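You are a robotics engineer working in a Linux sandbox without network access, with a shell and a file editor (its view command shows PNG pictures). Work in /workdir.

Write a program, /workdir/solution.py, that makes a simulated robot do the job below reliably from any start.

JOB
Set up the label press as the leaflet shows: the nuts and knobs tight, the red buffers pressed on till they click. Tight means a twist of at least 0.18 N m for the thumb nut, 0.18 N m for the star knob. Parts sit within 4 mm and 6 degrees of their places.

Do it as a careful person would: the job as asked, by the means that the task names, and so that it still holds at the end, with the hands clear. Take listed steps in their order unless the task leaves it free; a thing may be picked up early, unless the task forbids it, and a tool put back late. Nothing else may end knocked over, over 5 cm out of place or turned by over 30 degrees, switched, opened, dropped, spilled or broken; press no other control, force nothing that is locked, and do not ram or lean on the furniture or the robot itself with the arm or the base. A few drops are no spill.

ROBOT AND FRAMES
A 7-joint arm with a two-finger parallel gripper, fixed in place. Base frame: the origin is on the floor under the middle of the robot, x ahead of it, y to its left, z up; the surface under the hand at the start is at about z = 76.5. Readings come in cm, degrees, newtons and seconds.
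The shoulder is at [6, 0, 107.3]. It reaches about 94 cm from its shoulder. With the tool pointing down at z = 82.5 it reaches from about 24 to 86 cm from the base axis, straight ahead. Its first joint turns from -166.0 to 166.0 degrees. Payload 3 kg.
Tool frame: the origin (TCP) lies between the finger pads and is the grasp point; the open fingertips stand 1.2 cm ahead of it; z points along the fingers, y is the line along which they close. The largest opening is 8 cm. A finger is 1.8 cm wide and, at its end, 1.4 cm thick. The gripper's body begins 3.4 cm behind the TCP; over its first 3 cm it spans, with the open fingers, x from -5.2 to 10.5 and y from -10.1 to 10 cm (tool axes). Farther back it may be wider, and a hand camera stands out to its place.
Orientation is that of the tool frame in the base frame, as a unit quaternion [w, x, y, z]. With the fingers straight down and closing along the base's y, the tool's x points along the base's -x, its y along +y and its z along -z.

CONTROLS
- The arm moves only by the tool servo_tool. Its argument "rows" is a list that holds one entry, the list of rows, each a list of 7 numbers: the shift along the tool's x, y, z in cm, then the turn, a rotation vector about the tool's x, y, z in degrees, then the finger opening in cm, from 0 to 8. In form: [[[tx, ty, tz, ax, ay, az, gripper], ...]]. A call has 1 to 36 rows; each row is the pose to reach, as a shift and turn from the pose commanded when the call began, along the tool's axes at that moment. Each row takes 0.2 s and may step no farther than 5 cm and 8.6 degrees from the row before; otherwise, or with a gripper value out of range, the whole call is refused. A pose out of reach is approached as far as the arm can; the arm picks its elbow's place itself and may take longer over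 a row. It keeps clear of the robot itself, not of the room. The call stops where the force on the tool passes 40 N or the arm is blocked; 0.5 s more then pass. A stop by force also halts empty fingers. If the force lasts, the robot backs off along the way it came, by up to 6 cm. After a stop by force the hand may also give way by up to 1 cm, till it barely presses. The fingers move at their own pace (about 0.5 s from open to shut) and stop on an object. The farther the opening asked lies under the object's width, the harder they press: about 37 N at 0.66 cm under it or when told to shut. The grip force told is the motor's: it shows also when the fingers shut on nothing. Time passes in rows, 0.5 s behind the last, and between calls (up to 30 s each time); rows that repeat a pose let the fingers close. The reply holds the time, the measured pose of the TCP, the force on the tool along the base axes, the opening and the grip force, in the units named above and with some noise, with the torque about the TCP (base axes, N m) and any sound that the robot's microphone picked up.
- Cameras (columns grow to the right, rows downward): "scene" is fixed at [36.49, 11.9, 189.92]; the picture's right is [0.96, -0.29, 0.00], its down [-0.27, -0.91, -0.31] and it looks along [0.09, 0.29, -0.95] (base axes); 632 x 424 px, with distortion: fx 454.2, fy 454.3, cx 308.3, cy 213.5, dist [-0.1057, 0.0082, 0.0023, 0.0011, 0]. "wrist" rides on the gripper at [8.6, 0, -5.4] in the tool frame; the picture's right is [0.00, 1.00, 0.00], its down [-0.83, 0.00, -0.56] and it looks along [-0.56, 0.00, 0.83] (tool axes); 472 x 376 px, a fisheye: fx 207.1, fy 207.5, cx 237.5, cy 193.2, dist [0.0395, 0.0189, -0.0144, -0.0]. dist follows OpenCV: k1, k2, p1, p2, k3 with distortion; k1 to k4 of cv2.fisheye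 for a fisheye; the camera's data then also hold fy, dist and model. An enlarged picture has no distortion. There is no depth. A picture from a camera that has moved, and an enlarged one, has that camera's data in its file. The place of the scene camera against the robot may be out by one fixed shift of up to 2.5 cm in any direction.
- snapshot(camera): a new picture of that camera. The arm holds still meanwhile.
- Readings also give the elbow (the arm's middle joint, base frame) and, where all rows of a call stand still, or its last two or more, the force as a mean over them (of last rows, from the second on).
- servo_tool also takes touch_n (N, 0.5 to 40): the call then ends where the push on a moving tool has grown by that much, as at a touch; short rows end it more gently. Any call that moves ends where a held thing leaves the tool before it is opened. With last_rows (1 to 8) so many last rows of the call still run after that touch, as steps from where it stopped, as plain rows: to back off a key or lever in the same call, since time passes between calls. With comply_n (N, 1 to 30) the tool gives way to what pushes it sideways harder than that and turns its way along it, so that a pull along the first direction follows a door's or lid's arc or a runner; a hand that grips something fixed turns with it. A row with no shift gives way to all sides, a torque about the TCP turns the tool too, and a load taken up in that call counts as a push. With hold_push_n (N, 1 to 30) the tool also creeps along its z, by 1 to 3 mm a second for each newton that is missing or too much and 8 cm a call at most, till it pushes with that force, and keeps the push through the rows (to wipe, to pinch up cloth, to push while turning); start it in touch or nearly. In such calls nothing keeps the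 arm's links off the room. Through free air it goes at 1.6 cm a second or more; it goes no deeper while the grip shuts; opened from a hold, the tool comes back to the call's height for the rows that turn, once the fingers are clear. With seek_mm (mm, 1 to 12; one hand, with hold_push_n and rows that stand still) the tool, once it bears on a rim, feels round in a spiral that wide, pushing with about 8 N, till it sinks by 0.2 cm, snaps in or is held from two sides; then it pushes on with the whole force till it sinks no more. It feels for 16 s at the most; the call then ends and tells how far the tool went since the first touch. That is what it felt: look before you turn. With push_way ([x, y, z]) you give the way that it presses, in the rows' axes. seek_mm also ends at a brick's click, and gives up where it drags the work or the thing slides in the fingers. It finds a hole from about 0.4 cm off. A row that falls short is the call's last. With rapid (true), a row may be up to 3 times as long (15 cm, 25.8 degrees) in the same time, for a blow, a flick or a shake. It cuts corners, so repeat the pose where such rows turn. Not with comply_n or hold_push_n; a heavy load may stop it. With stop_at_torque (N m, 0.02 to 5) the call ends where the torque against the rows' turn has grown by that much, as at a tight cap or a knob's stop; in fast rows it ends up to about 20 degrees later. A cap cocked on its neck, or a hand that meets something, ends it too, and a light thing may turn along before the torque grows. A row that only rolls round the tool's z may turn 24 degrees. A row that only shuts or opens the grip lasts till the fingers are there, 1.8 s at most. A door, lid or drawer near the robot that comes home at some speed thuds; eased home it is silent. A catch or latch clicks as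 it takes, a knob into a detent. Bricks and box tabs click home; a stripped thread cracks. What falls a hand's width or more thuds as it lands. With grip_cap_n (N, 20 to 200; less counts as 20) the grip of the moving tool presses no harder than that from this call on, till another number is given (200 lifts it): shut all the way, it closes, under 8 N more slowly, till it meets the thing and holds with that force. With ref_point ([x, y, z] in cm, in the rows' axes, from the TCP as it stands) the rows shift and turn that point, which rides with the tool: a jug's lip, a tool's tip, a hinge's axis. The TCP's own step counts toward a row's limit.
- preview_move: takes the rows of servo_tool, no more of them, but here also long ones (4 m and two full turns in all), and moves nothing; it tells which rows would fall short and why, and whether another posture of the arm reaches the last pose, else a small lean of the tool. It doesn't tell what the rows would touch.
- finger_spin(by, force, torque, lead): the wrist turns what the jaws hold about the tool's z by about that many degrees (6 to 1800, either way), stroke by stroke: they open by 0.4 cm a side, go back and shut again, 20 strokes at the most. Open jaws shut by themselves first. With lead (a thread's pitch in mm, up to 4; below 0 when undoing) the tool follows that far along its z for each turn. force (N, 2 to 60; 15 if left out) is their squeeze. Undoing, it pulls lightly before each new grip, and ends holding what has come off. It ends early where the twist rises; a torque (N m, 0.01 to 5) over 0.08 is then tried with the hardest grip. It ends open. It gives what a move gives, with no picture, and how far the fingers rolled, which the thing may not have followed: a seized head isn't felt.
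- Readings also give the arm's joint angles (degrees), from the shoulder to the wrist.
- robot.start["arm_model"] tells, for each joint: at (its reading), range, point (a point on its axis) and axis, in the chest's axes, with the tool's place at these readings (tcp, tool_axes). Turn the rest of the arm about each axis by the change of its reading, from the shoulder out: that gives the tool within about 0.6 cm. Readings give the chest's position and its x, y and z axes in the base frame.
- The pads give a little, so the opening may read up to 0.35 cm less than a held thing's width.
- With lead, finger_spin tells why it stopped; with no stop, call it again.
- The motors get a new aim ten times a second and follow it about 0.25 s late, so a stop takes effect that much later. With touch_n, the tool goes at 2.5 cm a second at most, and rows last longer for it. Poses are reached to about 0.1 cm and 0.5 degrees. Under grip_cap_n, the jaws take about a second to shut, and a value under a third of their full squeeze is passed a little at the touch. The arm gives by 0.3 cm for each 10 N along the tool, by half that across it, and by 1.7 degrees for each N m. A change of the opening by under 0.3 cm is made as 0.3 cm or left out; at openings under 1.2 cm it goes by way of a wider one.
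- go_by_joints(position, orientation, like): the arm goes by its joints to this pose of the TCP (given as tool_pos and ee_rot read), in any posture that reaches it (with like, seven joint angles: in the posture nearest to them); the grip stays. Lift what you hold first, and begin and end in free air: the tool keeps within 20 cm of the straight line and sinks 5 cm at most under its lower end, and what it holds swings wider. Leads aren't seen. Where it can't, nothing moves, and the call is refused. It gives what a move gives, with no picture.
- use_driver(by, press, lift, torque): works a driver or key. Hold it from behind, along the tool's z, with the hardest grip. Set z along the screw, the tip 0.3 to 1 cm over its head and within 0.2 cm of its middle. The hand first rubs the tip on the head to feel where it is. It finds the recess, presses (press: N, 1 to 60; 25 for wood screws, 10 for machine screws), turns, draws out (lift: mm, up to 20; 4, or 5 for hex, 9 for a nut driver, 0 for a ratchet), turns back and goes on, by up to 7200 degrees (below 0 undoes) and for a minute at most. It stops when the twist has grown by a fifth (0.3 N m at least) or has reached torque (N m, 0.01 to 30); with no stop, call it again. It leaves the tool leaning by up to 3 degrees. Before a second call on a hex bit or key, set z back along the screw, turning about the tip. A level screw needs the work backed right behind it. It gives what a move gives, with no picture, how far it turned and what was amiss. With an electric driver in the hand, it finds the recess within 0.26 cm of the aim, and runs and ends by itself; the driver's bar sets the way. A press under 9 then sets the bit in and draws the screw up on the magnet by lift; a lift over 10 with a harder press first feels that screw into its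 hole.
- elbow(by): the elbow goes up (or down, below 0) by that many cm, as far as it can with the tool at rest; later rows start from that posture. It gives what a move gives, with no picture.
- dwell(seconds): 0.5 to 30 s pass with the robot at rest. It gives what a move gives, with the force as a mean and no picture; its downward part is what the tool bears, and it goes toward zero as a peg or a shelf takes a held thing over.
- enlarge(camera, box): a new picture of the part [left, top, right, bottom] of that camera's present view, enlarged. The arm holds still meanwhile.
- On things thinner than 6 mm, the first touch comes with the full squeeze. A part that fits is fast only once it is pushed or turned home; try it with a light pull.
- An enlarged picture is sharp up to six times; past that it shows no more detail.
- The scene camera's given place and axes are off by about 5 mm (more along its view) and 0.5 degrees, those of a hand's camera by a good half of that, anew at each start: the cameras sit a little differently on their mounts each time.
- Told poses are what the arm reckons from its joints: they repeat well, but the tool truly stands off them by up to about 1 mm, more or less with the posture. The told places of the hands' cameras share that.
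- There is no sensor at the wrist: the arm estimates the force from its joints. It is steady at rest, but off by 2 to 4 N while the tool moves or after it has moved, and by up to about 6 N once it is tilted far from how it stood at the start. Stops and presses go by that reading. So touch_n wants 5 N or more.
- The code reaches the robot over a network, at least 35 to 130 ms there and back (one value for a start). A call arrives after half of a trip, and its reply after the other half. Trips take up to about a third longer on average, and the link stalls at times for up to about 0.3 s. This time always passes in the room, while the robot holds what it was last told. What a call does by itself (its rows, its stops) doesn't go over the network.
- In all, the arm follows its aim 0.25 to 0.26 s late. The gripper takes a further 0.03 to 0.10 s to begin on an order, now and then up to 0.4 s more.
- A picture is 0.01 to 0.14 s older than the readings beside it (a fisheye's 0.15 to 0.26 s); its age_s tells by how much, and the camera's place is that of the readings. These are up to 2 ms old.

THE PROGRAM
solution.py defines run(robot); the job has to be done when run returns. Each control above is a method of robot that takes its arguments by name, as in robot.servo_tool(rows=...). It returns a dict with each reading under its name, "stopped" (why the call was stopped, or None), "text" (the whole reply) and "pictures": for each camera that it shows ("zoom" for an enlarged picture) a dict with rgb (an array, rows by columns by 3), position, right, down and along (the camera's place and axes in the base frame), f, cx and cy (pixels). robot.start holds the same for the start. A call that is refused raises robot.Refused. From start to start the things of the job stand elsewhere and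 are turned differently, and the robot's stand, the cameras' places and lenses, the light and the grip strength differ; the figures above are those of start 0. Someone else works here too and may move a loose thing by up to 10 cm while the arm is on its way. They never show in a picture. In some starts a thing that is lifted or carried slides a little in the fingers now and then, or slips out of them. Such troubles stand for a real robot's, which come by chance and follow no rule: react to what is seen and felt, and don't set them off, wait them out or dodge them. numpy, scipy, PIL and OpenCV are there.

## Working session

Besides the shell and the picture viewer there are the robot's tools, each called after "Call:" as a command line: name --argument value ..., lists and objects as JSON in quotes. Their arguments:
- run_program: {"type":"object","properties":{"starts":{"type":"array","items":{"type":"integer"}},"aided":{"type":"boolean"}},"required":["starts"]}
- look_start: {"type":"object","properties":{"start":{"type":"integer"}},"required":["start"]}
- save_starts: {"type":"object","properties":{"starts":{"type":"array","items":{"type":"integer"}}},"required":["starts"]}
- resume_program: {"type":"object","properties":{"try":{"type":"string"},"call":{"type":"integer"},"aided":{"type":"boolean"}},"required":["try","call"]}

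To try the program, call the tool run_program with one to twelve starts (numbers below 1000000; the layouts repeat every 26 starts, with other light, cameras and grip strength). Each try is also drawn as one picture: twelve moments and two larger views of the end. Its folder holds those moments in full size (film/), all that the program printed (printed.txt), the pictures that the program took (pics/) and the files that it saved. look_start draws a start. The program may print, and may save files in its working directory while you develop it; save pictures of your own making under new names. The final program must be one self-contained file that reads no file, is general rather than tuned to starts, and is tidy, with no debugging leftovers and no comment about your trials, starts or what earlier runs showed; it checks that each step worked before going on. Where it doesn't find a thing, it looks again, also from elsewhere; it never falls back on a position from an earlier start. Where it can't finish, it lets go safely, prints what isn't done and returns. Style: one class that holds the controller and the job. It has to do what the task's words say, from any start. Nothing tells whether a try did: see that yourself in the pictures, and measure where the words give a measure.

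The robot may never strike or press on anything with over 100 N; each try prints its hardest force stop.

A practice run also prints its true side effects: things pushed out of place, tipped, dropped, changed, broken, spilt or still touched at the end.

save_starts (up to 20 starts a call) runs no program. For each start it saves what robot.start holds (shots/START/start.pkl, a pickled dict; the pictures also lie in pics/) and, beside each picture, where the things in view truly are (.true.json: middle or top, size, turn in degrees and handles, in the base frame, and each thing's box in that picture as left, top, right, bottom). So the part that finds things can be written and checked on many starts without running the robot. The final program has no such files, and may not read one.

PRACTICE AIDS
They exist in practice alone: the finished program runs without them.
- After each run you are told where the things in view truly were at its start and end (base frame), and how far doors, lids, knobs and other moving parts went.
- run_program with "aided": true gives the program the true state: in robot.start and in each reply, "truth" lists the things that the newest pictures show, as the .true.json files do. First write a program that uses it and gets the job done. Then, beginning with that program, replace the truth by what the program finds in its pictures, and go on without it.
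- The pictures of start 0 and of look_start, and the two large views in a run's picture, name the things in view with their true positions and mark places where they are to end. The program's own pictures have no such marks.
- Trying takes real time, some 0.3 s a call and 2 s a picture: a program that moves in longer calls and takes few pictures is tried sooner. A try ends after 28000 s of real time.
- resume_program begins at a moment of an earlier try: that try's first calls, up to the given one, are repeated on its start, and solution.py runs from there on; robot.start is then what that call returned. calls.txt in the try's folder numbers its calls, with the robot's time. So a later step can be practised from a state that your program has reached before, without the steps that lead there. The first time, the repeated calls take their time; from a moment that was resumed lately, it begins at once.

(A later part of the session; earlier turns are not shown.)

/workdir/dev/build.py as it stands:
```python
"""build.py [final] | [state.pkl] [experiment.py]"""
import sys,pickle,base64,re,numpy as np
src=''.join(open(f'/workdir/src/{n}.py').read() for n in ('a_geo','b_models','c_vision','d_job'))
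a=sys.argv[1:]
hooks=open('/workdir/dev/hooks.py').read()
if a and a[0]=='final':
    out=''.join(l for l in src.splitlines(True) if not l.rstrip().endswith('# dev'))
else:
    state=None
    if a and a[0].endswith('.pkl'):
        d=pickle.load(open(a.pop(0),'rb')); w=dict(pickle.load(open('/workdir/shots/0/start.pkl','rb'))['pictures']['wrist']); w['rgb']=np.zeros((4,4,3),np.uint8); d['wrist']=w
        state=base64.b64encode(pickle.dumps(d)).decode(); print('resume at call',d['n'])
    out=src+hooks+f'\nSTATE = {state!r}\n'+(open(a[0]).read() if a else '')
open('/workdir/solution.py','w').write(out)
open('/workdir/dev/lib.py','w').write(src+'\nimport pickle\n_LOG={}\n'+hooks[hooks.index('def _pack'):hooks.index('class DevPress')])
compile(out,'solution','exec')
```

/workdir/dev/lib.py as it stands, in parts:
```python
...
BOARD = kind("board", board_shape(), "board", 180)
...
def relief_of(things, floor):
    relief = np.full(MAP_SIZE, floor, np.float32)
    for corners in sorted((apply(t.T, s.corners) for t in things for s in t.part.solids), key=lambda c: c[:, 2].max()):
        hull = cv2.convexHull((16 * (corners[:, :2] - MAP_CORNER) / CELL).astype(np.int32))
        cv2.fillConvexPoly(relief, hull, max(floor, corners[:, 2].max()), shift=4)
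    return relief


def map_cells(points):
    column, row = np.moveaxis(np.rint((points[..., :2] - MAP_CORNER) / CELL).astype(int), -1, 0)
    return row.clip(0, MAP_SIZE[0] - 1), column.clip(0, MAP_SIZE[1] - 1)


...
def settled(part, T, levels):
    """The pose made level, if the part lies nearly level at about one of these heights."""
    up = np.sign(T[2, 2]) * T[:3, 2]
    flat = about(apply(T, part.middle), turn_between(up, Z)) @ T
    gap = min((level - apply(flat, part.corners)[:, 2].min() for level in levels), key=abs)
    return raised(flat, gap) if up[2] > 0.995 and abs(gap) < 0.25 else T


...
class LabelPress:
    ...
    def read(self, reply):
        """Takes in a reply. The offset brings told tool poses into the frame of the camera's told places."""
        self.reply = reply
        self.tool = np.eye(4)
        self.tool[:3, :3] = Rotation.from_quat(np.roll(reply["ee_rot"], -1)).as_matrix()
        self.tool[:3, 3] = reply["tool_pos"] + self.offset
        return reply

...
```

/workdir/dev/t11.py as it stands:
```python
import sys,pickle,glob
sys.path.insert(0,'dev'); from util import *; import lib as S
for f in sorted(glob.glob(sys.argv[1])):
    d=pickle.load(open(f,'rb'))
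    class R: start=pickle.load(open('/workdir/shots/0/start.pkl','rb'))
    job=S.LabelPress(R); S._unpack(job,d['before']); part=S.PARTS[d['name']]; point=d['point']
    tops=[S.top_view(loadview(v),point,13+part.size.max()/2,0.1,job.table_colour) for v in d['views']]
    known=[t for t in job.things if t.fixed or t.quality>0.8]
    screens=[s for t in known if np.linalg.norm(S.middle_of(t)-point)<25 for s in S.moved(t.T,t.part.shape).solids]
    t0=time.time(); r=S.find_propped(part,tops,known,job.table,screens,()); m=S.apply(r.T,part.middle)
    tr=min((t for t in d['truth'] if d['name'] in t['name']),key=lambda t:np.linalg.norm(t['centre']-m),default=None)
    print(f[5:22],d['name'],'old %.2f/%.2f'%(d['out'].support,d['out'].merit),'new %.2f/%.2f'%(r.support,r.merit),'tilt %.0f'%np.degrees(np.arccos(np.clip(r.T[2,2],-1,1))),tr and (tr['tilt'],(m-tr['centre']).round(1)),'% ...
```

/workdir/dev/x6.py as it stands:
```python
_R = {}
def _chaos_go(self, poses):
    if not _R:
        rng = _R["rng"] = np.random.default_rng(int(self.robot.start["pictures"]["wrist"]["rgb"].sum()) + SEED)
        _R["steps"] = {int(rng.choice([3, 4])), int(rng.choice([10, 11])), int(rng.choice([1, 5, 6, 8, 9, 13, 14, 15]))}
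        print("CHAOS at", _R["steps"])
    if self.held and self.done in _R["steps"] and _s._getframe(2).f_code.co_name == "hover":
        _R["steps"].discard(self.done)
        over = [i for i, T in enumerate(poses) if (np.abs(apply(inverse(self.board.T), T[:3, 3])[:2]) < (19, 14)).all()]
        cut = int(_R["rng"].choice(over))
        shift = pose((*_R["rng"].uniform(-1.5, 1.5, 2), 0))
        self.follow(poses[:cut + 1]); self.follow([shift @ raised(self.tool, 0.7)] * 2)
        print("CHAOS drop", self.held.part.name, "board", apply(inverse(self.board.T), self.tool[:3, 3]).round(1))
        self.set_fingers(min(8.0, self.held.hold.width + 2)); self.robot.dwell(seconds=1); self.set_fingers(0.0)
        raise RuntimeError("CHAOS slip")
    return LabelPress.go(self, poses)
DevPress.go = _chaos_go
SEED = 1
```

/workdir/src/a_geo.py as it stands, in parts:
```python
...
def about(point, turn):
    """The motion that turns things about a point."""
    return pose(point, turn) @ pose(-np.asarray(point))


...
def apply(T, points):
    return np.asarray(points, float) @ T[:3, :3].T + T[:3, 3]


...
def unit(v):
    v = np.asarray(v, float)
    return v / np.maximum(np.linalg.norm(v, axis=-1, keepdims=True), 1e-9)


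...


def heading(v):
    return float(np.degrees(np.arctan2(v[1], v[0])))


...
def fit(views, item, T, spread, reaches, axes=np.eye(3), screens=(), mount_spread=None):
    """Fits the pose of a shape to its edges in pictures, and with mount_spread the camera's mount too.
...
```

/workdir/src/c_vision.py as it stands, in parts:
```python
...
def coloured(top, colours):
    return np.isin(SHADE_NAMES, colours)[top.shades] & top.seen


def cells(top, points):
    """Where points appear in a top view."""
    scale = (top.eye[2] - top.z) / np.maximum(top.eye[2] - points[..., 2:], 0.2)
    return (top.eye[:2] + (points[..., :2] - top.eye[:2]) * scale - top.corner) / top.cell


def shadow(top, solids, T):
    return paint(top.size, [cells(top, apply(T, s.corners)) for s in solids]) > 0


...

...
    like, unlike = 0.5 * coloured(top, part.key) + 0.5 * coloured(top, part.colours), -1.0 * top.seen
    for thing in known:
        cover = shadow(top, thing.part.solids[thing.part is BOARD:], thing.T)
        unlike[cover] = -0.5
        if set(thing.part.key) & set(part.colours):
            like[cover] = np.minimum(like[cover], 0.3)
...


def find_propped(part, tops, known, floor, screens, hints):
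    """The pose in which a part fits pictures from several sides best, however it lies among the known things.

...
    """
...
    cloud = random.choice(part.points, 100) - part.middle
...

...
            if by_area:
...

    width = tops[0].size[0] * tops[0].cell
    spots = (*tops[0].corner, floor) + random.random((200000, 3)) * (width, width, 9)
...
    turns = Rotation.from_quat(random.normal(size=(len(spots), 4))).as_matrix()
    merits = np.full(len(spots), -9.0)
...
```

```bash
cd /workdir; cat runs/020_start1/out.txt | cut -c1-260
```

```text
CASE 64 16 -104 0 True
    J [14.8, 15.9, 1.0, 96.1, -0.4, 68.0, 104.3]
CASE 69 77 187 0 True
    J [41.8, 34.9, 48.2, 79.2, -25.8, 77.5, -173.3]
CASE 67 42 -86 0 True
    J [39.8, 21.4, 2.3, 88.0, -1.1, 70.7, 86.8]
CASE 45 71 176 40 True
    J [75.7, -29.4, -9.0, 161.9, -29.5, 8.0, -153.0]
CASE 67 7 -88 0 True
    J [12.8, 21.5, -7.2, 88.2, 2.6, 70.5, 85.8]
CASE 54 30 176 20 True
    J [19.3, -10.4, 10.9, 135.5, 0.9, 34.6, -175.5]
CASE 49 54 -92 0 True
    J [8.6, -14.7, 42.7, 129.2, 11.2, 62.0, 83.3]
CASE 57 85 195 20 True
    J [53.9, -6.5, 29.6, 130.0, 13.9, 37.0, -205.0]
CASE 66 52 -91 20 True
    J [37.2, 19.6, 10.8, 92.2, 17.9, 70.4, 80.3]
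CASE 49 59 186 0 True
    J [37.5, -10.8, 20.2, 128.7, 4.0, 61.5, -188.7]
CASE 54 36 -87 0 True
    J [11.7, -1.3, 24.4, 118.6, 0.5, 62.7, 86.3]
CASE 56 44 181 40 True
    J [45.5, -9.6, -0.5, 145.1, 5.7, 4.2, -186.1]
```

```bash
cd /workdir; python3 - <<'EOF'
import sys; sys.path.insert(0,'dev'); from ed import *
s=open(V).read()
i=s.index('def find_propped'); 
s=s[:i]+'''def likeness(top, part, known):
    """How well each cell suits a part's colours, given the known things that may hide it or look like it."""
    like, unlike = 0.5 * coloured(top, part.key) + 0.5 * coloured(top, part.colours), -1.0 * top.seen
    for thing in known:
        cover = shadow(top, thing.part.solids[thing.part is BOARD:], thing.T)
        unlike[cover] = -0.5
        if set(thing.part.key) & set(part.colours):
            like[cover] = np.minimum(like[cover], 0.3)
    return np.pad(np.where(like > 0, like, unlike)[1:-1, 1:-1], 1)


def find_propped(part, tops, known, floor, screens, hints):
    """The pose in which a part fits pictures from several sides best, however it lies among the known things.

    A crowd of random poses climbs toward the part's colours; the best of them are then fitted to the edges.
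    """
    relief, scores = relief_of(known, floor), [likeness(top, part, known) for top in tops]
    random = np.random.default_rng(0)
    cloud = random.choice(part.points, 100) - part.middle
    largest = np.prod(np.sort(cloud.std(0))[1:])

    def rate(clouds, by_area=False):
        merits = -1.5 * (clouds[..., 2] < relief[map_cells(clouds)] - 0.25).mean(-1)
        for top, score in zip(tops, scores):
            at = cells(top, clouds)
            column, row = np.moveaxis(np.rint(at).astype(int).clip(0, top.size[0] - 1), -1, 0)
            votes, spread = score[row, column].mean(-1), (at - at.mean(-2, keepdims=True)) * top.cell
            if by_area:
                area = np.sqrt(np.linalg.det(spread.swapaxes(-1, -2) @ spread / len(cloud)))
                votes = (votes + 0.3 * votes.clip(0) * area / largest) / 1.3
            merits = merits + votes / len(tops)
        return merits

    width = tops[0].size[0] * tops[0].cell
    spots = (*tops[0].corner, floor) + random.random((200000, 3)) * (width, width, 9)
    spots = spots[np.argsort(-rate(spots[:, None]) - 0.1 * random.random(len(spots)))[:2000]]
    turns = Rotation.from_quat(random.normal(size=(len(spots), 4))).as_matrix()
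    merits = np.full(len(spots), -9.0)
    for step in np.geomspace(1, 0.06, 90):
        new_spots = spots + step * random.normal(size=spots.shape) * (0.2 + part.size.max() / 15)
        new_turns = Rotation.from_rotvec(0.5 * step * random.normal(size=spots.shape)).as_matrix() @ turns
        new_merits = rate(new_spots[:, None] + cloud @ new_turns.swapaxes(1, 2), True)
        better = new_merits > merits
        spots[better], turns[better], merits[better] = new_spots[better], new_turns[better], new_merits[better]
        keep = np.argsort(-merits)[:max(30, int(0.95 * len(spots)))]
        spots, turns, merits = spots[keep], turns[keep], merits[keep]

    def refined(T):
        seen = fit([top.view for top in tops], part.shape, T, (0.4, 0.4, 0.4, 10, 10, 10), (0.5, 0.35, 0.25, 0.15, 0.1),
                   screens=screens)
        seen.merit = seen.support * np.clip(0.5 + rate(apply(seen.T, cloud + part.middle)) / 1.4, 0, 1)
        return seen

    starts = [np.vstack([np.column_stack([R, spot - R @ part.middle]), (0, 0, 0, 1)]) for R, spot in zip(turns, spots)]
    best = max(map(refined, [*starts, *hints]), key=lambda seen: seen.merit)
    levelled = [about(apply(best.T, part.middle), turn_between(np.sign(axis[2]) * axis, Z)) @ best.T
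                for axis in best.T[:3, :3].T]
    best = max([best, *map(refined, levelled)], key=lambda seen: seen.merit)
    for turn in [*180 * np.eye(3), *90 * np.eye(3), *-90 * np.eye(3), 24 * Z, 48 * Z, *random.normal(0, 12, (12, 3))]:
        best = max(best, refined(best.T @ about(part.middle, turn)), key=lambda seen: seen.merit)
    return best
'''
open(V,'w').write(s)
sub(G, '''def heading(v):''', '''def turn_between(a, b):
    """The least turn that takes one direction to another."""
    return unit(np.cross(a, b)) * np.degrees(np.arctan2(np.linalg.norm(np.cross(a, b)), a @ b))


def heading(v):''')
sub(J, "np.degrees(np.cross(up, Z))", "turn_between(up, Z)")
EOF
python3 dev/build.py; export OMP_NUM_THREADS=1 OPENBLAS_NUM_THREADS=1; python3 dev/t11.py 'runs/019_start3*/f*_examine.pkl' > /tmp/a.txt & python3 dev/t11.py 'runs/019_start[56]*/f*_examine.pkl' > /tmp/b.txt; wait; cat /tmp/a.txt /tmp/b.txt
```

```text
019_start31/f327_ strap old 0.42/0.29 new 0.96/0.96 tilt 180 (0, array([ 0.1,  0.1, -0. ])) 8s
019_start31/f354_ strap old 0.53/0.29 new 0.46/0.24 tilt 60 (0, array([-4.7, 38.8, -0.2])) 6s
019_start31/f363_ strap old 0.94/0.67 new 0.94/0.94 tilt 180 (0, array([ 0.1,  0.1, -0. ])) 8s
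019_start31/f372_ strap old 0.98/0.76 new 0.98/0.98 tilt 179 (0, array([ 0.1,  0.1, -0.1])) 7s
019_start33/f133_ strap old 0.96/0.75 new 0.96/0.96 tilt 179 (0, array([-0. ,  0.1, -0. ])) 8s
019_start33/f142_ strap old 0.96/0.78 new 0.97/0.97 tilt 1 (0, array([-0. ,  0.1, -0.1])) 7s
019_start35/f097_ block old 0.87/0.63 new 0.87/0.77 tilt 90 (90, array([ 0. ,  0. , -0.1])) 8s
019_start35/f109_ block old 0.92/0.77 new 0.92/0.92 tilt 89 (90, array([ 0. ,  0.1, -0.1])) 8s
019_start36/f070_ block old 0.97/0.84 new 0.97/0.87 tilt 0 (0, array([0.1, 0. , 0. ])) 7s
019_start52/f204_ strap old 0.86/0.85 new 0.86/0.85 tilt 180 (0, array([ 0.1,  0. , -0. ])) 8s
019_start52/f317_ nut old 0.73/0.73 new 0.75/0.75 tilt 6 (0, array([0. , 0. , 0.1])) 7s
019_start61/f168_ strap old 0.92/0.65 new 0.92/0.92 tilt 165 (15, array([ 0.1, -0. ,  0. ])) 8s
019_start61/f177_ strap old 0.98/0.70 new 0.98/0.98 tilt 165 (15, array([ 0. , -0.1, -0. ])) 7s
019_start64/f192_ strap old 0.98/0.96 new 0.98/0.96 tilt 180 (0, array([ 0.1, -0.1, -0.1])) 8s
019_start67/f158_ strap old 0.92/0.92 new 0.93/0.93 tilt 1 (0, array([-0.1, -0.1, -0. ])) 9s
019_start67/f221_ strap old 0.87/0.86 new 0.93/0.92 tilt 179 (0, array([-0.1, -0.1, -0. ])) 7s
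```

```bash
cd /workdir; python3 - <<'EOF'
import sys; sys.path.insert(0,'dev'); from ed import *
sub(V, '''        seen.merit = seen.support * np.clip(0.5 + rate(apply(seen.T, cloud + part.middle)) / 1.4, 0, 1)
''', '''        colour = rate(apply(seen.T, cloud + part.middle))
        seen.merit = seen.support * np.clip(0.5 + colour / 1.4, 0, 1) + 0.03 * seen.T[2, 2]
''')
sub(V, "[*180 * np.eye(3), *90 * np.eye(3), *-90 * np.eye(3), 24 * Z, 48 * Z, *random.normal(0, 12, (12, 3))]", "[*90 * np.eye(3), *-90 * np.eye(3), *random.normal(0, 12, (12, 3)), *180 * np.eye(3), 24 * Z, 48 * Z]")
EOF
sed -i 's/SEED = 1/SEED = 2/' dev/x6.py; python3 dev/build.py dev/x6.py; export OMP_NUM_THREADS=1 OPENBLAS_NUM_THREADS=1; python3 dev/t11.py 'runs/019_start6[14]*/f*_examine.pkl'
```

```text
019_start61/f168_ strap old 0.92/0.65 new 0.92/0.95 tilt 15 (15, array([ 0.1, -0. ,  0. ])) 7s
019_start61/f177_ strap old 0.98/0.70 new 0.98/1.01 tilt 15 (15, array([ 0. , -0.1, -0. ])) 7s
019_start64/f192_ strap old 0.98/0.96 new 0.98/0.95 tilt 0 (0, array([ 0.1, -0.1, -0.1])) 8s
```

Call:
run_program --starts '[28,36,27,31,33,35,52,55,58,63,64,67]' --aided true

```text
start 28: the program ran to its end; ended at 2435 s after 1077 calls; force stops 0; side effects: none; picture: runs/021_start28/film.png
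truly, at the start (base frame, cm): bearing block middle [85.7, 27.3, 76.0], turned 41.0 degrees; bearing strap middle [69.9, -9.1, 75.0], turned 164.0 degrees; guide peg middle [81.0, 10.1, 77.2], turned -122.0 degrees; bearing block middle [70.5, 35.2, 76.0], turned -136.0 degrees; bearing strap middle [57.1, 17.6, 75.0], turned -113.0 degrees; guide peg middle [65.6, 39.4, 77.2], turned 69.0 degrees; hinge arm middle [17.7, 47.3, 76.4], turned 24.0 degrees; label platen middle [68.5, 18.3, 75.3], turned -40.0 degrees; label screen middle [27.9, 72.4, 75.3], turned 23.0 degrees; screen clamp middle [1.5, 60.4, 75.0], turned -79.0 degrees; label squeegee middle [76.2, -1.5, 77.2], turned -137.0 degrees; sealed ink pot middle [87.3, 11.6, 76.6], turned -170.0 degrees; thumb nut middle [48.9, 10.4, 75.2], turned 70.0 degrees; rubber buffer middle [53.7, 12.1, 75.4], turned -114.0 degrees; thumb nut middle [67.5, -1.6, 75.2], turned -52.0 degrees; rubber buffer middle [43.5, 7.1, 75.4], turned 23.0 degrees
truly, at the end (base frame, cm): bearing block middle [54.5, 35.3, 78.0], turned 135.0 degrees; bearing strap middle [42.4, 47.4, 80.0], turned 135.0 degrees; guide peg middle [45.2, 22.7, 77.8], turned -93.0 degrees; bearing block middle [42.4, 47.4, 78.0], turned 135.0 degrees; bearing strap middle [54.5, 35.3, 80.0], turned -45.0 degrees; guide peg middle [29.8, 38.1, 77.8], turned 131.0 degrees; hinge arm middle [46.5, 39.5, 79.6], turned -45.0 degrees; label screen middle [39.6, 32.7, 79.1], turned -45.0 degrees; screen clamp middle [45.0, 38.0, 80.4], turned -46.0 degrees; label squeegee middle [50.4, 21.8, 79.2], turned -136.0 degrees; sealed ink pot middle [28.9, 43.3, 78.6], turned -95.0 degrees; thumb nut middle [55.8, 36.7, 81.2], turned 110.0 degrees; thumb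 nut middle [43.8, 48.7, 81.2], turned -108.0 degrees; star knob middle [47.4, 35.4, 81.8], turned -102.0 degrees; star knob middle [42.5, 40.4, 81.8], turned -139.0 degrees; peg stand middle [75.0, 23.3, 75.4], turned -45.0 degrees
Setback: CHAOS slip
Setback: CHAOS slip
Setback: CHAOS slip
Setback: the squeegee does not sit in its place
Setback: no loose squeegee was found
The label press is set up.

start 36: the program ran to its end; ended at 1834 s after 872 calls; force stops 1, the hardest at 40 N; side effects: none; picture: runs/021_start36/film.png
truly, at the start (base frame, cm): bearing block middle [49.6, 16.2, 76.0], turned -105.0 degrees; bearing strap middle [65.3, 9.5, 75.0], turned 39.0 degrees; guide peg middle [73.3, 12.2, 77.2], turned -34.0 degrees; bearing block middle [46.4, 58.7, 76.0], turned 178.0 degrees; bearing strap middle [60.2, 0.7, 75.0], turned -112.0 degrees; guide peg middle [51.7, 27.2, 77.2], turned -19.0 degrees; hinge arm middle [4.6, 60.0, 76.4], turned -54.0 degrees; label platen middle [59.3, 29.6, 75.3], turned -44.0 degrees; label screen middle [18.1, 80.2, 75.3], turned -36.0 degrees; screen clamp middle [25.8, 67.4, 75.0], turned 41.0 degrees; label squeegee middle [74.4, 38.8, 77.2], turned 19.0 degrees; sealed ink pot middle [76.2, 18.9, 76.6], turned 56.0 degrees; thumb nut middle [53.8, 20.1, 75.2], turned 31.0 degrees; rubber buffer middle [49.2, 5.7, 75.4], turned 63.0 degrees; thumb nut middle [56.0, 46.6, 75.2], turned 64.0 degrees; rubber buffer middle [66.6, 23.3, 75.4], turned -25.0 degrees
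truly, at the end (base frame, cm): bearing block middle [47.3, 42.4, 78.0], turned -45.0 degrees; bearing strap middle [35.4, 54.5, 80.0], turned -45.0 degrees; guide peg middle [38.1, 29.8, 77.8], turned -4.0 degrees; bearing block middle [35.3, 54.4, 78.0], turned -45.0 degrees; bearing strap middle [47.4, 42.5, 80.0], turned -45.0 degrees; guide peg middle [22.7, 45.1, 77.8], turned 64.0 degrees; hinge arm middle [39.4, 46.6, 79.6], turned -45.0 degrees; label screen middle [32.6, 39.7, 79.1], turned -45.0 degrees; screen clamp middle [37.9, 45.0, 80.4], turned -46.0 degrees; label squeegee middle [43.2, 28.9, 79.2], turned 45.0 degrees; sealed ink pot middle [21.8, 50.3, 78.6], turned 117.0 degrees; thumb nut middle [48.7, 43.8, 81.2], turned 61.0 degrees; thumb nut middle [36.7, 55.8, 81.2], turned -125.0 degrees; star knob middle [40.3, 42.5, 81.8], turned -78.0 degrees; star knob middle [35.4, 47.5, 81.8], turned -173.0 degrees; peg stand middle [67.9, 30.4, 75.4], turned -45.0 degrees
Setback: CHAOS slip
Setback: CHAOS slip
Setback: CHAOS slip
Setback: the knob has turned in the fingers
Setback: the knob has turned in the fingers
The label press is set up.

start 27: the program ran to its end; ended at 5464 s after 2622 calls; force stops 0; side effects: lp buffer1 on the floor; picture: runs/021_start27/film.png
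truly, at the start (base frame, cm): bearing block middle [78.0, 37.8, 76.0], turned 52.0 degrees; bearing strap middle [55.4, 6.9, 75.0], turned 58.0 degrees; guide peg middle [44.1, 17.9, 77.2], turned -166.0 degrees; bearing block middle [47.7, 23.2, 76.0], turned -155.0 degrees; bearing strap middle [71.3, 8.9, 75.0], turned -73.0 degrees; guide peg middle [67.8, 23.1, 77.2], turned 166.0 degrees; hinge arm middle [6.2, 62.4, 76.4], turned -45.0 degrees; label platen middle [57.6, 15.2, 75.3], turned -50.0 degrees; label screen middle [17.9, 82.2, 75.3], turned 156.0 degrees; screen clamp middle [3.6, 53.1, 75.0], turned -45.0 degrees; label squeegee middle [70.1, 40.8, 77.2], turned -136.0 degrees; sealed ink pot middle [81.7, 13.2, 76.6], turned 162.0 degrees; thumb nut middle [31.5, 21.1, 75.2], turned 147.0 degrees; rubber buffer middle [68.4, 3.5, 75.4], turned -146.0 degrees; thumb nut middle [64.3, 0.3, 75.2], turned -111.0 degrees; rubber buffer middle [54.6, 29.7, 75.4], turned 86.0 degrees
truly, at the end (base frame, cm): bearing block middle [35.3, 54.5, 78.0], turned 135.0 degrees; bearing strap middle [47.4, 42.5, 80.0], turned 135.0 degrees; guide peg middle [44.1, 17.9, 77.2], turned -166.0 degrees; bearing block middle [47.4, 42.5, 78.0], turned 135.0 degrees; bearing strap middle [35.4, 54.5, 80.0], turned -45.0 degrees; guide peg middle [67.8, 23.1, 77.2], turned 166.0 degrees; hinge arm middle [39.5, 46.7, 79.6], turned -45.0 degrees; label platen middle [32.5, 39.6, 77.3], turned -45.0 degrees; label screen middle [17.9, 82.2, 75.3], turned 156.0 degrees; screen clamp middle [3.6, 53.1, 75.0], turned -45.0 degrees; label squeegee middle [70.1, 40.8, 77.2], turned -136.0 degrees; sealed ink pot middle [81.7, 13.2, 76.6], turned 162.0 degrees; thumb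 nut middle [36.7, 55.8, 81.2], turned 165.0 degrees; rubber buffer middle [32.2, 29.3, 77.4], turned -99.0 degrees; thumb nut middle [48.7, 43.8, 81.2], turned -59.0 degrees; star knob middle [38.1, 16.1, 75.4], turned 22.0 degrees
Setback: CHAOS slip
Setback: CHAOS slip
Setback: no loose buffer was found
Setback: no loose buffer was found
Setback: no loose buffer was found
Setback: no loose buffer was found
Setback: no loose buffer was found
Setback: no loose buffer was found
Setback: no loose buffer was found
Setback: no loose buffer was found
Setback: no loose buffer was found
Setback: no loose buffer was found
Setback: no loose buffer was found
Not done: buffer, peg, peg, screen, clamp, knob, knob, pot, squeegee

start 31: the program ran to its end; ended at 1832 s after 850 calls; force stops 0; side effects: none; picture: runs/021_start31/film.png
truly, at the start (base frame, cm): bearing block middle [66.6, 17.5, 76.0], turned 5.0 degrees; bearing strap middle [57.6, 8.8, 75.0], turned -69.0 degrees; guide peg middle [76.6, 36.2, 77.2], turned -144.0 degrees; bearing block middle [92.6, 11.3, 76.0], turned 11.0 degrees; bearing strap middle [90.0, 1.6, 75.0], turned 58.0 degrees; guide peg middle [72.4, 39.9, 77.2], turned 73.0 degrees; hinge arm middle [25.9, 56.0, 76.4], turned 146.0 degrees; label platen middle [74.6, 20.2, 75.3], turned -45.0 degrees; label screen middle [34.8, 71.8, 75.3], turned -50.0 degrees; screen clamp middle [10.0, 54.2, 75.0], turned -16.0 degrees; label squeegee middle [67.4, 38.6, 77.2], turned 141.0 degrees; sealed ink pot middle [88.3, 31.9, 76.6], turned -179.0 degrees; thumb nut middle [69.7, 1.8, 75.2], turned 140.0 degrees; rubber buffer middle [75.2, 11.8, 75.4], turned -30.0 degrees; thumb nut middle [42.6, 17.3, 75.2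], turned -67.0 degrees; rubber buffer middle [61.4, 14.2, 75.4], turned 35.0 degrees
truly, at the end (base frame, cm): bearing block middle [61.5, 35.3, 78.0], turned -45.0 degrees; bearing strap middle [49.5, 47.4, 80.0], turned -45.0 degrees; guide peg middle [36.8, 38.2, 77.8], turned 176.0 degrees; bearing block middle [49.4, 47.4, 78.0], turned -45.0 degrees; bearing strap middle [61.5, 35.4, 80.0], turned 136.0 degrees; guide peg middle [52.2, 22.8, 77.8], turned 56.0 degrees; hinge arm middle [53.5, 39.6, 79.6], turned -45.0 degrees; label screen middle [46.5, 32.7, 79.2], turned -45.0 degrees; screen clamp middle [51.9, 38.0, 80.4], turned -45.0 degrees; label squeegee middle [57.4, 21.7, 79.2], turned -135.0 degrees; sealed ink pot middle [36.0, 43.2, 78.6], turned 151.0 degrees; thumb nut middle [62.8, 36.7, 81.2], turned 163.0 degrees; thumb nut middle [50.8, 48.7, 81.2], turned -132.0 degrees; star knob middle [54.4, 35.5, 81.8], turned -2.0 degrees; star knob middle [49.5, 40.5, 81.8], turned -62.0 degrees; peg stand middle [82.0, 23.4, 75.4], turned -45.0 degrees
Setback: CHAOS slip
Setback: CHAOS slip
Setback: CHAOS slip
The label press is set up.

start 33: the program ran to its end; ended at 1745 s after 856 calls; force stops 0; side effects: none; picture: runs/021_start33/film.png
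truly, at the start (base frame, cm): bearing block middle [61.7, 39.2, 76.0], turned -104.0 degrees; bearing strap middle [76.7, 12.5, 75.0], turned 154.0 degrees; guide peg middle [41.7, 13.9, 77.2], turned 80.0 degrees; bearing block middle [58.4, -3.3, 76.0], turned 152.0 degrees; bearing strap middle [52.7, 0.0, 75.0], turned -64.0 degrees; guide peg middle [76.2, 36.9, 77.2], turned -86.0 degrees; hinge arm middle [7.9, 54.8, 76.4], turned -51.0 degrees; label platen middle [59.9, 17.2, 75.3], turned -53.0 degrees; label screen middle [25.1, 71.5, 75.3], turned -30.0 degrees; screen clamp middle [3.6, 47.2, 75.0], turned 130.0 degrees; label squeegee middle [77.9, 31.9, 77.2], turned -115.0 degrees; sealed ink pot middle [56.2, 7.9, 76.6], turned -15.0 degrees; thumb nut middle [51.0, 12.8, 75.2], turned -178.0 degrees; rubber buffer middle [70.4, 9.8, 75.4], turned -72.0 degrees; thumb nut middle [67.2, 4.7, 75.2], turned -36.0 degrees; rubber buffer middle [36.2, 9.2, 75.4], turned 65.0 degrees
truly, at the end (base frame, cm): bearing block middle [35.3, 47.3, 78.0], turned -45.0 degrees; bearing strap middle [35.4, 47.4, 80.0], turned 135.0 degrees; guide peg middle [41.7, 13.9, 77.2], turned 80.0 degrees; bearing block middle [47.4, 35.3, 78.0], turned 135.0 degrees; bearing strap middle [47.4, 35.4, 80.0], turned -45.0 degrees; guide peg middle [76.2, 36.9, 77.2], turned -86.0 degrees; hinge arm middle [39.5, 39.5, 79.6], turned -45.0 degrees; label platen middle [59.9, 17.2, 75.3], turned -53.0 degrees; label screen middle [25.1, 71.5, 75.3], turned -30.0 degrees; screen clamp middle [3.6, 47.2, 75.0], turned 130.0 degrees; label squeegee middle [77.9, 31.9, 77.2], turned -115.0 degrees; sealed ink pot middle [56.2, 7.9, 76.6], turned -15.0 degrees; thumb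 nut middle [42.2, 50.2, 75.2], turned -25.0 degrees; rubber buffer middle [70.4, 9.8, 75.4], turned -72.0 degrees; thumb nut middle [48.7, 36.7, 81.2], turned -3.0 degrees; rubber buffer middle [36.2, 9.2, 75.4], turned 65.0 degrees
Setback: the block is not where it was
Setback: CHAOS slip
Setback: no loose nut was found
Setback: CHAOS slip
Setback: the nut can't be taken where it lies
Setback: the nut can't be taken where it lies
Setback: the nut can't be taken where it lies
Setback: the nut can't be taken where it lies
Setback: the nut can't be taken where it lies
Setback: the nut can't be taken where it lies
Setback: the nut can't be taken where it lies
Setback: the nut is not where it was
Setback: the nut is not where it was
Not done: nut, platen, buffer, buffer, peg, peg, screen, clamp, knob, knob, pot, squeegee

start 35: the program ran to its end; ended at 1938 s after 907 calls; force stops 2, the hardest at 40 N; side effects: none; picture: runs/021_start35/film.png
truly, at the start (base frame, cm): bearing block middle [38.6, 13.7, 76.0], turned -101.0 degrees; bearing strap middle [54.7, 9.3, 75.0], turned 52.0 degrees; guide peg middle [43.7, 55.7, 75.2], turned 137.0 degrees; bearing block middle [63.3, 0.6, 76.0], turned 5.0 degrees; bearing strap middle [67.8, 7.6, 75.0], turned 143.0 degrees; guide peg middle [67.6, 39.5, 77.2], turned 63.0 degrees; hinge arm middle [6.9, 62.5, 76.4], turned -42.0 degrees; label platen middle [58.6, 28.4, 75.3], turned 138.0 degrees; label screen middle [20.1, 71.2, 75.3], turned -43.0 degrees; screen clamp middle [6.4, 51.7, 75.0], turned -41.0 degrees; label squeegee middle [80.6, 20.6, 77.2], turned -12.0 degrees; sealed ink pot middle [61.4, 15.7, 76.6], turned 115.0 degrees; thumb nut middle [67.1, 20.6, 75.2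], turned -126.0 degrees; rubber buffer middle [44.2, 9.9, 75.4], turned 37.0 degrees; thumb nut middle [48.5, 6.9, 75.2], turned 169.0 degrees; rubber buffer middle [30.3, 22.4, 75.4], turned -67.0 degrees
truly, at the end (base frame, cm): bearing block middle [47.4, 42.4, 78.0], turned -45.0 degrees; bearing strap middle [47.4, 42.4, 80.0], turned 135.0 degrees; guide peg middle [22.7, 45.2, 77.8], turned 179.0 degrees; bearing block middle [35.3, 54.4, 78.0], turned -45.0 degrees; bearing strap middle [35.4, 54.5, 80.0], turned -45.0 degrees; guide peg middle [38.1, 29.8, 77.8], turned 78.0 degrees; hinge arm middle [39.4, 46.6, 79.6], turned -45.0 degrees; label screen middle [32.5, 39.7, 79.1], turned -46.0 degrees; screen clamp middle [37.9, 44.9, 80.4], turned -46.0 degrees; label squeegee middle [43.2, 28.9, 79.2], turned 45.0 degrees; sealed ink pot middle [21.9, 50.4, 78.6], turned 175.0 degrees; thumb nut middle [36.7, 55.8, 81.2], turned -71.0 degrees; thumb nut middle [48.7, 43.8, 81.2], turned -170.0 degrees; star knob middle [35.4, 47.5, 81.8], turned -89.0 degrees; star knob middle [40.3, 42.5, 81.8], turned -165.0 degrees; peg stand middle [67.9, 30.4, 75.4], turned -45.0 degrees
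Setback: the block is not where it was
Setback: CHAOS slip
Setback: the block slipped out of the fingers
Setback: CHAOS slip
Setback: the nut slipped out of the fingers
Setback: CHAOS slip
The label press is set up.

start 52: the program ran to its end; ended at 2368 s after 1058 calls; force stops 3, the hardest at 40 N; side effects: none; picture: runs/021_start52/film.png
truly, at the start (base frame, cm): bearing block middle [61.4, 51.8, 76.0], turned 68.0 degrees; bearing strap middle [69.8, 1.9, 75.0], turned -103.0 degrees; guide peg middle [64.8, 32.5, 77.2], turned -33.0 degrees; bearing block middle [66.7, 23.2, 76.0], turned -10.0 degrees; bearing strap middle [86.8, 35.6, 75.0], turned 89.0 degrees; guide peg middle [47.4, 61.1, 77.2], turned -95.0 degrees; hinge arm middle [6.4, 70.4, 76.4], turned -52.0 degrees; label platen middle [57.2, 26.9, 75.3], turned 56.0 degrees; label screen middle [23.5, 83.1, 75.3], turned -115.0 degrees; screen clamp middle [7.3, 55.9, 75.0], turned -66.0 degrees; label squeegee middle [70.1, 15.9, 77.2], turned -149.0 degrees; sealed ink pot middle [72.2, 44.7, 76.6], turned 18.0 degrees; thumb nut middle [22.1, 38.2, 75.2], turned 50.0 degrees; rubber buffer middle [31.0, 29.9, 75.4], turned 84.0 degrees; thumb nut middle [77.6, 7.0, 75.2], turned -170.0 degrees; rubber buffer middle [45.1, 21.1, 75.4], turned 155.0 degrees
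truly, at the end (base frame, cm): bearing block middle [50.9, 45.9, 78.0], turned 135.0 degrees; bearing strap middle [51.0, 46.0, 80.0], turned 135.0 degrees; guide peg middle [26.3, 48.7, 77.8], turned -57.0 degrees; bearing block middle [38.9, 58.0, 78.0], turned -45.0 degrees; bearing strap middle [38.9, 58.0, 80.0], turned -45.0 degrees; guide peg middle [41.6, 33.3, 77.8], turned -110.0 degrees; hinge arm middle [43.1, 50.0, 79.6], turned -45.0 degrees; label screen middle [36.1, 43.2, 79.1], turned -47.0 degrees; screen clamp middle [41.5, 48.5, 80.4], turned -47.0 degrees; label squeegee middle [46.8, 32.4, 79.2], turned -136.0 degrees; sealed ink pot middle [25.5, 53.9, 78.6], turned 48.0 degrees; thumb nut middle [40.2, 59.3, 81.2], turned 54.0 degrees; thumb nut middle [52.3, 47.3, 81.2], turned -120.0 degrees; star knob middle [39.0, 50.9, 81.8], turned 134.0 degrees; star knob middle [44.0, 45.9, 81.8], turned -157.0 degrees; peg stand middle [71.4, 33.9, 75.4], turned -45.0 degrees
Setback: the strap is not where it was
Setback: CHAOS slip
Setback: CHAOS slip
Setback: the arm did not get where it was sent
Setback: the arm did not get where it was sent
Setback: the arm did not get where it was sent
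Setback: CHAOS slip
Setback: the knob is not where it was
Setback: no loose knob was found
The label press is set up.

start 55: the program ran to its end; ended at 1965 s after 896 calls; force stops 1, the hardest at 40 N; side effects: none; picture: runs/021_start55/film.png
truly, at the start (base frame, cm): bearing block middle [46.0, 16.7, 76.0], turned 180.0 degrees; bearing strap middle [52.3, 22.7, 75.0], turned 132.0 degrees; guide peg middle [61.9, 43.6, 77.2], turned -114.0 degrees; bearing block middle [49.6, 8.4, 76.0], turned -72.0 degrees; bearing strap middle [80.0, 31.7, 75.0], turned -106.0 degrees; guide peg middle [45.0, 61.2, 77.2], turned 10.0 degrees; hinge arm middle [5.1, 65.4, 76.4], turned -44.0 degrees; label platen middle [61.3, 27.3, 75.3], turned -41.0 degrees; label screen middle [27.2, 81.4, 75.3], turned 71.0 degrees; screen clamp middle [-1.8, 58.0, 75.0], turned -15.0 degrees; label squeegee middle [69.8, 2.4, 77.2], turned -156.0 degrees; sealed ink pot middle [66.4, 15.9, 76.6], turned 74.0 degrees; thumb nut middle [53.2, 49.4, 75.2], turned -59.0 degrees; rubber buffer middle [39.5, 13.8, 75.4], turned 7.0 degrees; thumb nut middle [43.2, 22.1, 75.2], turned 137.0 degrees; rubber buffer middle [74.8, 44.3, 75.4], turned -163.0 degrees
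truly, at the end (base frame, cm): bearing block middle [35.3, 54.4, 78.0], turned 135.0 degrees; bearing strap middle [35.3, 54.5, 80.0], turned -46.0 degrees; guide peg middle [38.1, 29.8, 77.8], turned -73.0 degrees; bearing block middle [47.4, 42.4, 78.0], turned -45.0 degrees; bearing strap middle [47.4, 42.4, 80.0], turned -45.0 degrees; guide peg middle [22.7, 45.2, 77.8], turned -34.0 degrees; hinge arm middle [39.5, 46.5, 79.6], turned -45.0 degrees; label screen middle [32.5, 39.7, 79.1], turned -46.0 degrees; screen clamp middle [37.9, 44.9, 80.4], turned -46.0 degrees; label squeegee middle [43.3, 28.9, 79.2], turned -135.0 degrees; sealed ink pot middle [21.9, 50.4, 78.6], turned 134.0 degrees; thumb nut middle [36.7, 55.8, 81.2], turned 71.0 degrees; thumb nut middle [48.7, 43.8, 81.3], turned -42.0 degrees; star knob middle [35.4, 47.4, 81.8], turned -21.0 degrees; star knob middle [40.4, 42.4, 81.8], turned -9.0 degrees; peg stand middle [67.9, 30.4, 75.4], turned -45.0 degrees
Setback: CHAOS slip
Setback: the strap is not where it was
Setback: the strap is not where it was
Setback: the strap is not where it was
Setback: CHAOS slip
Setback: CHAOS slip
The label press is set up.

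start 58: the program ran to its end; ended at 2125 s after 1015 calls; force stops 1, the hardest at 40 N; side effects: none; picture: runs/021_start58/film.png
truly, at the start (base frame, cm): bearing block middle [66.4, -8.5, 76.0], turned 91.0 degrees; bearing strap middle [80.4, 28.1, 75.0], turned 152.0 degrees; guide peg middle [62.7, 40.6, 77.2], turned -126.0 degrees; bearing block middle [88.6, 32.7, 76.0], turned 131.0 degrees; bearing strap middle [57.4, 3.0, 75.0], turned 77.0 degrees; guide peg middle [77.2, 14.5, 77.2], turned 142.0 degrees; hinge arm middle [16.0, 53.8, 76.4], turned -40.0 degrees; label platen middle [66.0, 17.7, 75.3], turned -86.0 degrees; label screen middle [26.4, 69.6, 75.3], turned -37.0 degrees; screen clamp middle [2.3, 52.5, 75.0], turned -70.0 degrees; label squeegee middle [77.4, 0.9, 77.2], turned -123.0 degrees; sealed ink pot middle [71.4, 8.6, 76.6], turned -58.0 degrees; thumb nut middle [85.9, 21.7, 75.2], turned 155.0 degrees; rubber buffer middle [54.0, 10.6, 75.4], turned 164.0 degrees; thumb nut middle [64.7, 35.6, 75.2], turned 139.0 degrees; rubber buffer middle [66.0, 2.8, 75.4], turned 3.0 degrees
truly, at the end (base frame, cm): bearing block middle [54.4, 35.3, 78.0], turned 135.0 degrees; bearing strap middle [42.5, 47.4, 80.0], turned -45.0 degrees; guide peg middle [29.8, 38.1, 77.8], turned 64.0 degrees; bearing block middle [42.4, 47.4, 78.0], turned 135.0 degrees; bearing strap middle [54.4, 35.3, 80.0], turned 135.0 degrees; guide peg middle [45.1, 22.8, 77.8], turned 157.0 degrees; hinge arm middle [46.6, 39.5, 79.6], turned -45.0 degrees; label screen middle [39.6, 32.6, 79.1], turned -46.0 degrees; screen clamp middle [45.0, 37.9, 80.4], turned -46.0 degrees; label squeegee middle [50.3, 21.7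, 79.2], turned -135.0 degrees; sealed ink pot middle [29.0, 43.3, 78.6], turned 2.0 degrees; thumb nut middle [43.8, 48.7, 81.2], turned -25.0 degrees; thumb nut middle [55.8, 36.7, 81.2], turned 139.0 degrees; star knob middle [47.4, 35.4, 81.8], turned 104.0 degrees; star knob middle [42.5, 40.4, 81.8], turned -152.0 degrees; peg stand middle [74.9, 23.4, 75.4], turned -45.0 degrees
Setback: CHAOS slip
Setback: CHAOS slip
Setback: the platen slipped out of the fingers
Setback: the buffer slipped out of the fingers
Setback: CHAOS slip
The label press is set up.

start 63: the program ran to its end; ended at 1818 s after 826 calls; force stops 0; side effects: none; picture: runs/021_start63/film.png
truly, at the start (base frame, cm): bearing block middle [60.5, 14.2, 76.0], turned 52.0 degrees; bearing strap middle [56.2, 24.5, 75.0], turned -49.0 degrees; guide peg middle [56.1, 50.7, 77.2], turned 5.0 degrees; bearing block middle [52.6, 13.7, 76.0], turned 44.0 degrees; bearing strap middle [68.7, 8.3, 75.0], turned 76.0 degrees; guide peg middle [77.2, 13.6, 77.2], turned -32.0 degrees; hinge arm middle [12.5, 61.9, 76.4], turned -11.0 degrees; label platen middle [68.8, 23.0, 75.3], turned -58.0 degrees; label screen middle [27.7, 80.3, 75.3], turned 63.0 degrees; screen clamp middle [16.1, 41.4, 75.0], turned 130.0 degrees; label squeegee middle [63.8, -1.1, 77.2], turned -127.0 degrees; sealed ink pot middle [82.2, 38.0, 76.6], turned -56.0 degrees; thumb nut middle [58.3, 6.9, 75.2], turned -124.0 degrees; rubber buffer middle [63.4, 44.7, 75.4], turned -143.0 degrees; thumb nut middle [36.2, 24.1, 75.2], turned -139.0 degrees; rubber buffer middle [80.8, 17.4, 75.4], turned 28.0 degrees
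truly, at the end (base frame, cm): bearing block middle [42.4, 54.4, 78.0], turned 135.0 degrees; bearing strap middle [42.5, 54.5, 80.0], turned -46.0 degrees; guide peg middle [45.1, 29.8, 77.8], turned -55.0 degrees; bearing block middle [54.4, 42.4, 78.0], turned 135.0 degrees; bearing strap middle [54.5, 42.4, 80.0], turned 135.0 degrees; guide peg middle [29.8, 45.2, 77.8], turned 27.0 degrees; hinge arm middle [46.5, 46.5, 79.6], turned -45.0 degrees; label screen middle [39.6, 39.7, 79.1], turned -46.0 degrees; screen clamp middle [44.9, 45.0, 80.4], turned 134.0 degrees; label squeegee middle [50.2, 28.8, 79.2], turned -136.0 degrees; sealed ink pot middle [28.9, 50.3, 78.6], turned 4.0 degrees; thumb nut middle [43.7, 55.8, 81.2], turned 33.0 degrees; thumb nut middle [55.8, 43.8, 81.2], turned -132.0 degrees; star knob middle [47.4, 42.5, 81.8], turned 8.0 degrees; star knob middle [42.5, 47.4, 81.8], turned -132.0 degrees; peg stand middle [74.9, 30.4, 75.4], turned -45.0 degrees
Setback: CHAOS slip
Setback: CHAOS slip
Setback: CHAOS slip
The label press is set up.

start 64: the program ran to its end; ended at 5506 s after 2482 calls; force stops 0; side effects: none; picture: runs/021_start64/film.png
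truly, at the start (base frame, cm): bearing block middle [53.1, 13.7, 76.0], turned 108.0 degrees; bearing strap middle [81.5, 10.1, 75.0], turned 88.0 degrees; guide peg middle [58.6, 51.4, 77.2], turned -17.0 degrees; bearing block middle [42.4, 18.4, 76.0], turned -115.0 degrees; bearing strap middle [79.5, -0.2, 75.0], turned 55.0 degrees; guide peg middle [76.2, 5.5, 77.2], turned 124.0 degrees; hinge arm middle [17.6, 55.5, 76.4], turned -43.0 degrees; label platen middle [69.6, 23.8, 75.3], turned -36.0 degrees; label screen middle [27.0, 78.8, 75.3], turned -15.0 degrees; screen clamp middle [15.3, 44.9, 75.0], turned 145.0 degrees; label squeegee middle [75.9, 17.5, 77.2], turned -141.0 degrees; sealed ink pot middle [88.4, 34.3, 76.6], turned 155.0 degrees; thumb nut middle [70.8, 37.7, 75.2], turned -22.0 degrees; rubber buffer middle [61.0, 13.8, 75.4], turned -43.0 degrees; thumb nut middle [65.2, 0.7, 75.2], turned -79.0 degrees; rubber buffer middle [59.9, 20.5, 75.4], turned -59.0 degrees
truly, at the end (base frame, cm): bearing block middle [57.9, 38.9, 78.0], turned 135.0 degrees; bearing strap middle [58.1, 38.9, 80.0], turned 135.0 degrees; guide peg middle [48.7, 26.3, 77.8], turned -77.0 degrees; bearing block middle [45.9, 50.9, 78.0], turned -45.0 degrees; bearing strap middle [46.0, 50.9, 80.0], turned -45.0 degrees; guide peg middle [33.3, 41.6, 77.8], turned -163.0 degrees; hinge arm middle [50.0, 43.0, 79.6], turned -45.0 degrees; label screen middle [43.1, 36.2, 79.1], turned -45.0 degrees; screen clamp middle [48.4, 41.4, 80.4], turned 135.0 degrees; label squeegee middle [75.9, 17.5, 77.2], turned -141.0 degrees; sealed ink pot middle [88.4, 34.3, 76.6], turned 155.0 degrees; thumb nut middle [47.3, 52.3, 81.2], turned 159.0 degrees; thumb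 nut middle [59.3, 40.2, 81.2], turned -45.0 degrees; star knob middle [68.2, 7.1, 76.1], turned 126.0 degrees; star knob middle [70.4, 6.4, 75.7], turned 42.0 degrees; leaflet middle [68.1, 61.5, 87.8], turned -47.0 degrees
Setback: CHAOS slip
Setback: CHAOS slip
Setback: CHAOS slip
Setback: the knob is not where it was
Setback: no loose knob was found
Setback: no loose knob was found
Setback: no loose knob was found
Setback: no loose knob was found
Setback: no loose knob was found
Setback: no loose knob was found
Setback: no loose knob was found
Setback: no loose knob was found
Setback: no loose knob was found
Not done: knob, knob, pot, squeegee

start 67: the program ran to its end; ended at 2028 s after 948 calls; force stops 0; side effects: none; picture: runs/021_start67/film.png
truly, at the start (base frame, cm): bearing block middle [82.4, 14.7, 76.0], turned -49.0 degrees; bearing strap middle [56.1, 19.3, 75.0], turned 158.0 degrees; guide peg middle [62.6, 42.1, 77.2], turned -89.0 degrees; bearing block middle [57.9, -5.2, 76.0], turned -120.0 degrees; bearing strap middle [65.0, 5.2, 75.0], turned 61.0 degrees; guide peg middle [68.0, 39.1, 77.2], turned -126.0 degrees; hinge arm middle [11.9, 59.5, 76.4], turned -53.0 degrees; label platen middle [63.2, 26.2, 75.3], turned -44.0 degrees; label screen middle [28.4, 78.6, 75.3], turned -148.0 degrees; screen clamp middle [4.1, 52.6, 75.0], turned -62.0 degrees; label squeegee middle [84.1, 38.5, 77.2], turned -43.0 degrees; sealed ink pot middle [60.3, 13.4, 76.6], turned -74.0 degrees; thumb nut middle [46.4, 14.3, 75.2], turned -101.0 degrees; rubber buffer middle [52.7, 0.5, 75.4], turned 97.0 degrees; thumb nut middle [72.9, 11.5, 75.2], turned 93.0 degrees; rubber buffer middle [49.3, 4.5, 75.4], turned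 -6.0 degrees
truly, at the end (base frame, cm): bearing block middle [50.9, 38.8, 78.0], turned -45.0 degrees; bearing strap middle [38.8, 50.9, 80.0], turned 134.0 degrees; guide peg middle [41.6, 26.3, 77.8], turned -44.0 degrees; bearing block middle [38.9, 50.9, 78.0], turned -45.0 degrees; bearing strap middle [51.0, 38.9, 80.0], turned 135.0 degrees; guide peg middle [26.2, 41.7, 77.8], turned 57.0 degrees; hinge arm middle [42.9, 43.1, 79.6], turned -46.0 degrees; label screen middle [36.0, 36.4, 79.1], turned -46.0 degrees; screen clamp middle [41.4, 41.5, 80.4], turned -46.0 degrees; label squeegee middle [46.7, 25.3, 79.2], turned -135.0 degrees; sealed ink pot middle [25.4, 46.8, 78.6], turned -14.0 degrees; thumb nut middle [40.2, 52.3, 81.2], turned -18.0 degrees; thumb nut middle [52.2, 40.3, 81.2], turned 122.0 degrees; star knob middle [43.8, 39.0, 81.8], turned -157.0 degrees; star knob middle [38.9, 44.0, 81.8], turned -80.0 degrees; peg stand middle [71.4, 26.9, 75.4], turned -45.0 degrees
Setback: CHAOS slip
Setback: the nut is not where it was
Setback: the platen slipped out of the fingers
Setback: CHAOS slip
Setback: CHAOS slip
Setback: no loose clamp was found
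The label press is set up.
```

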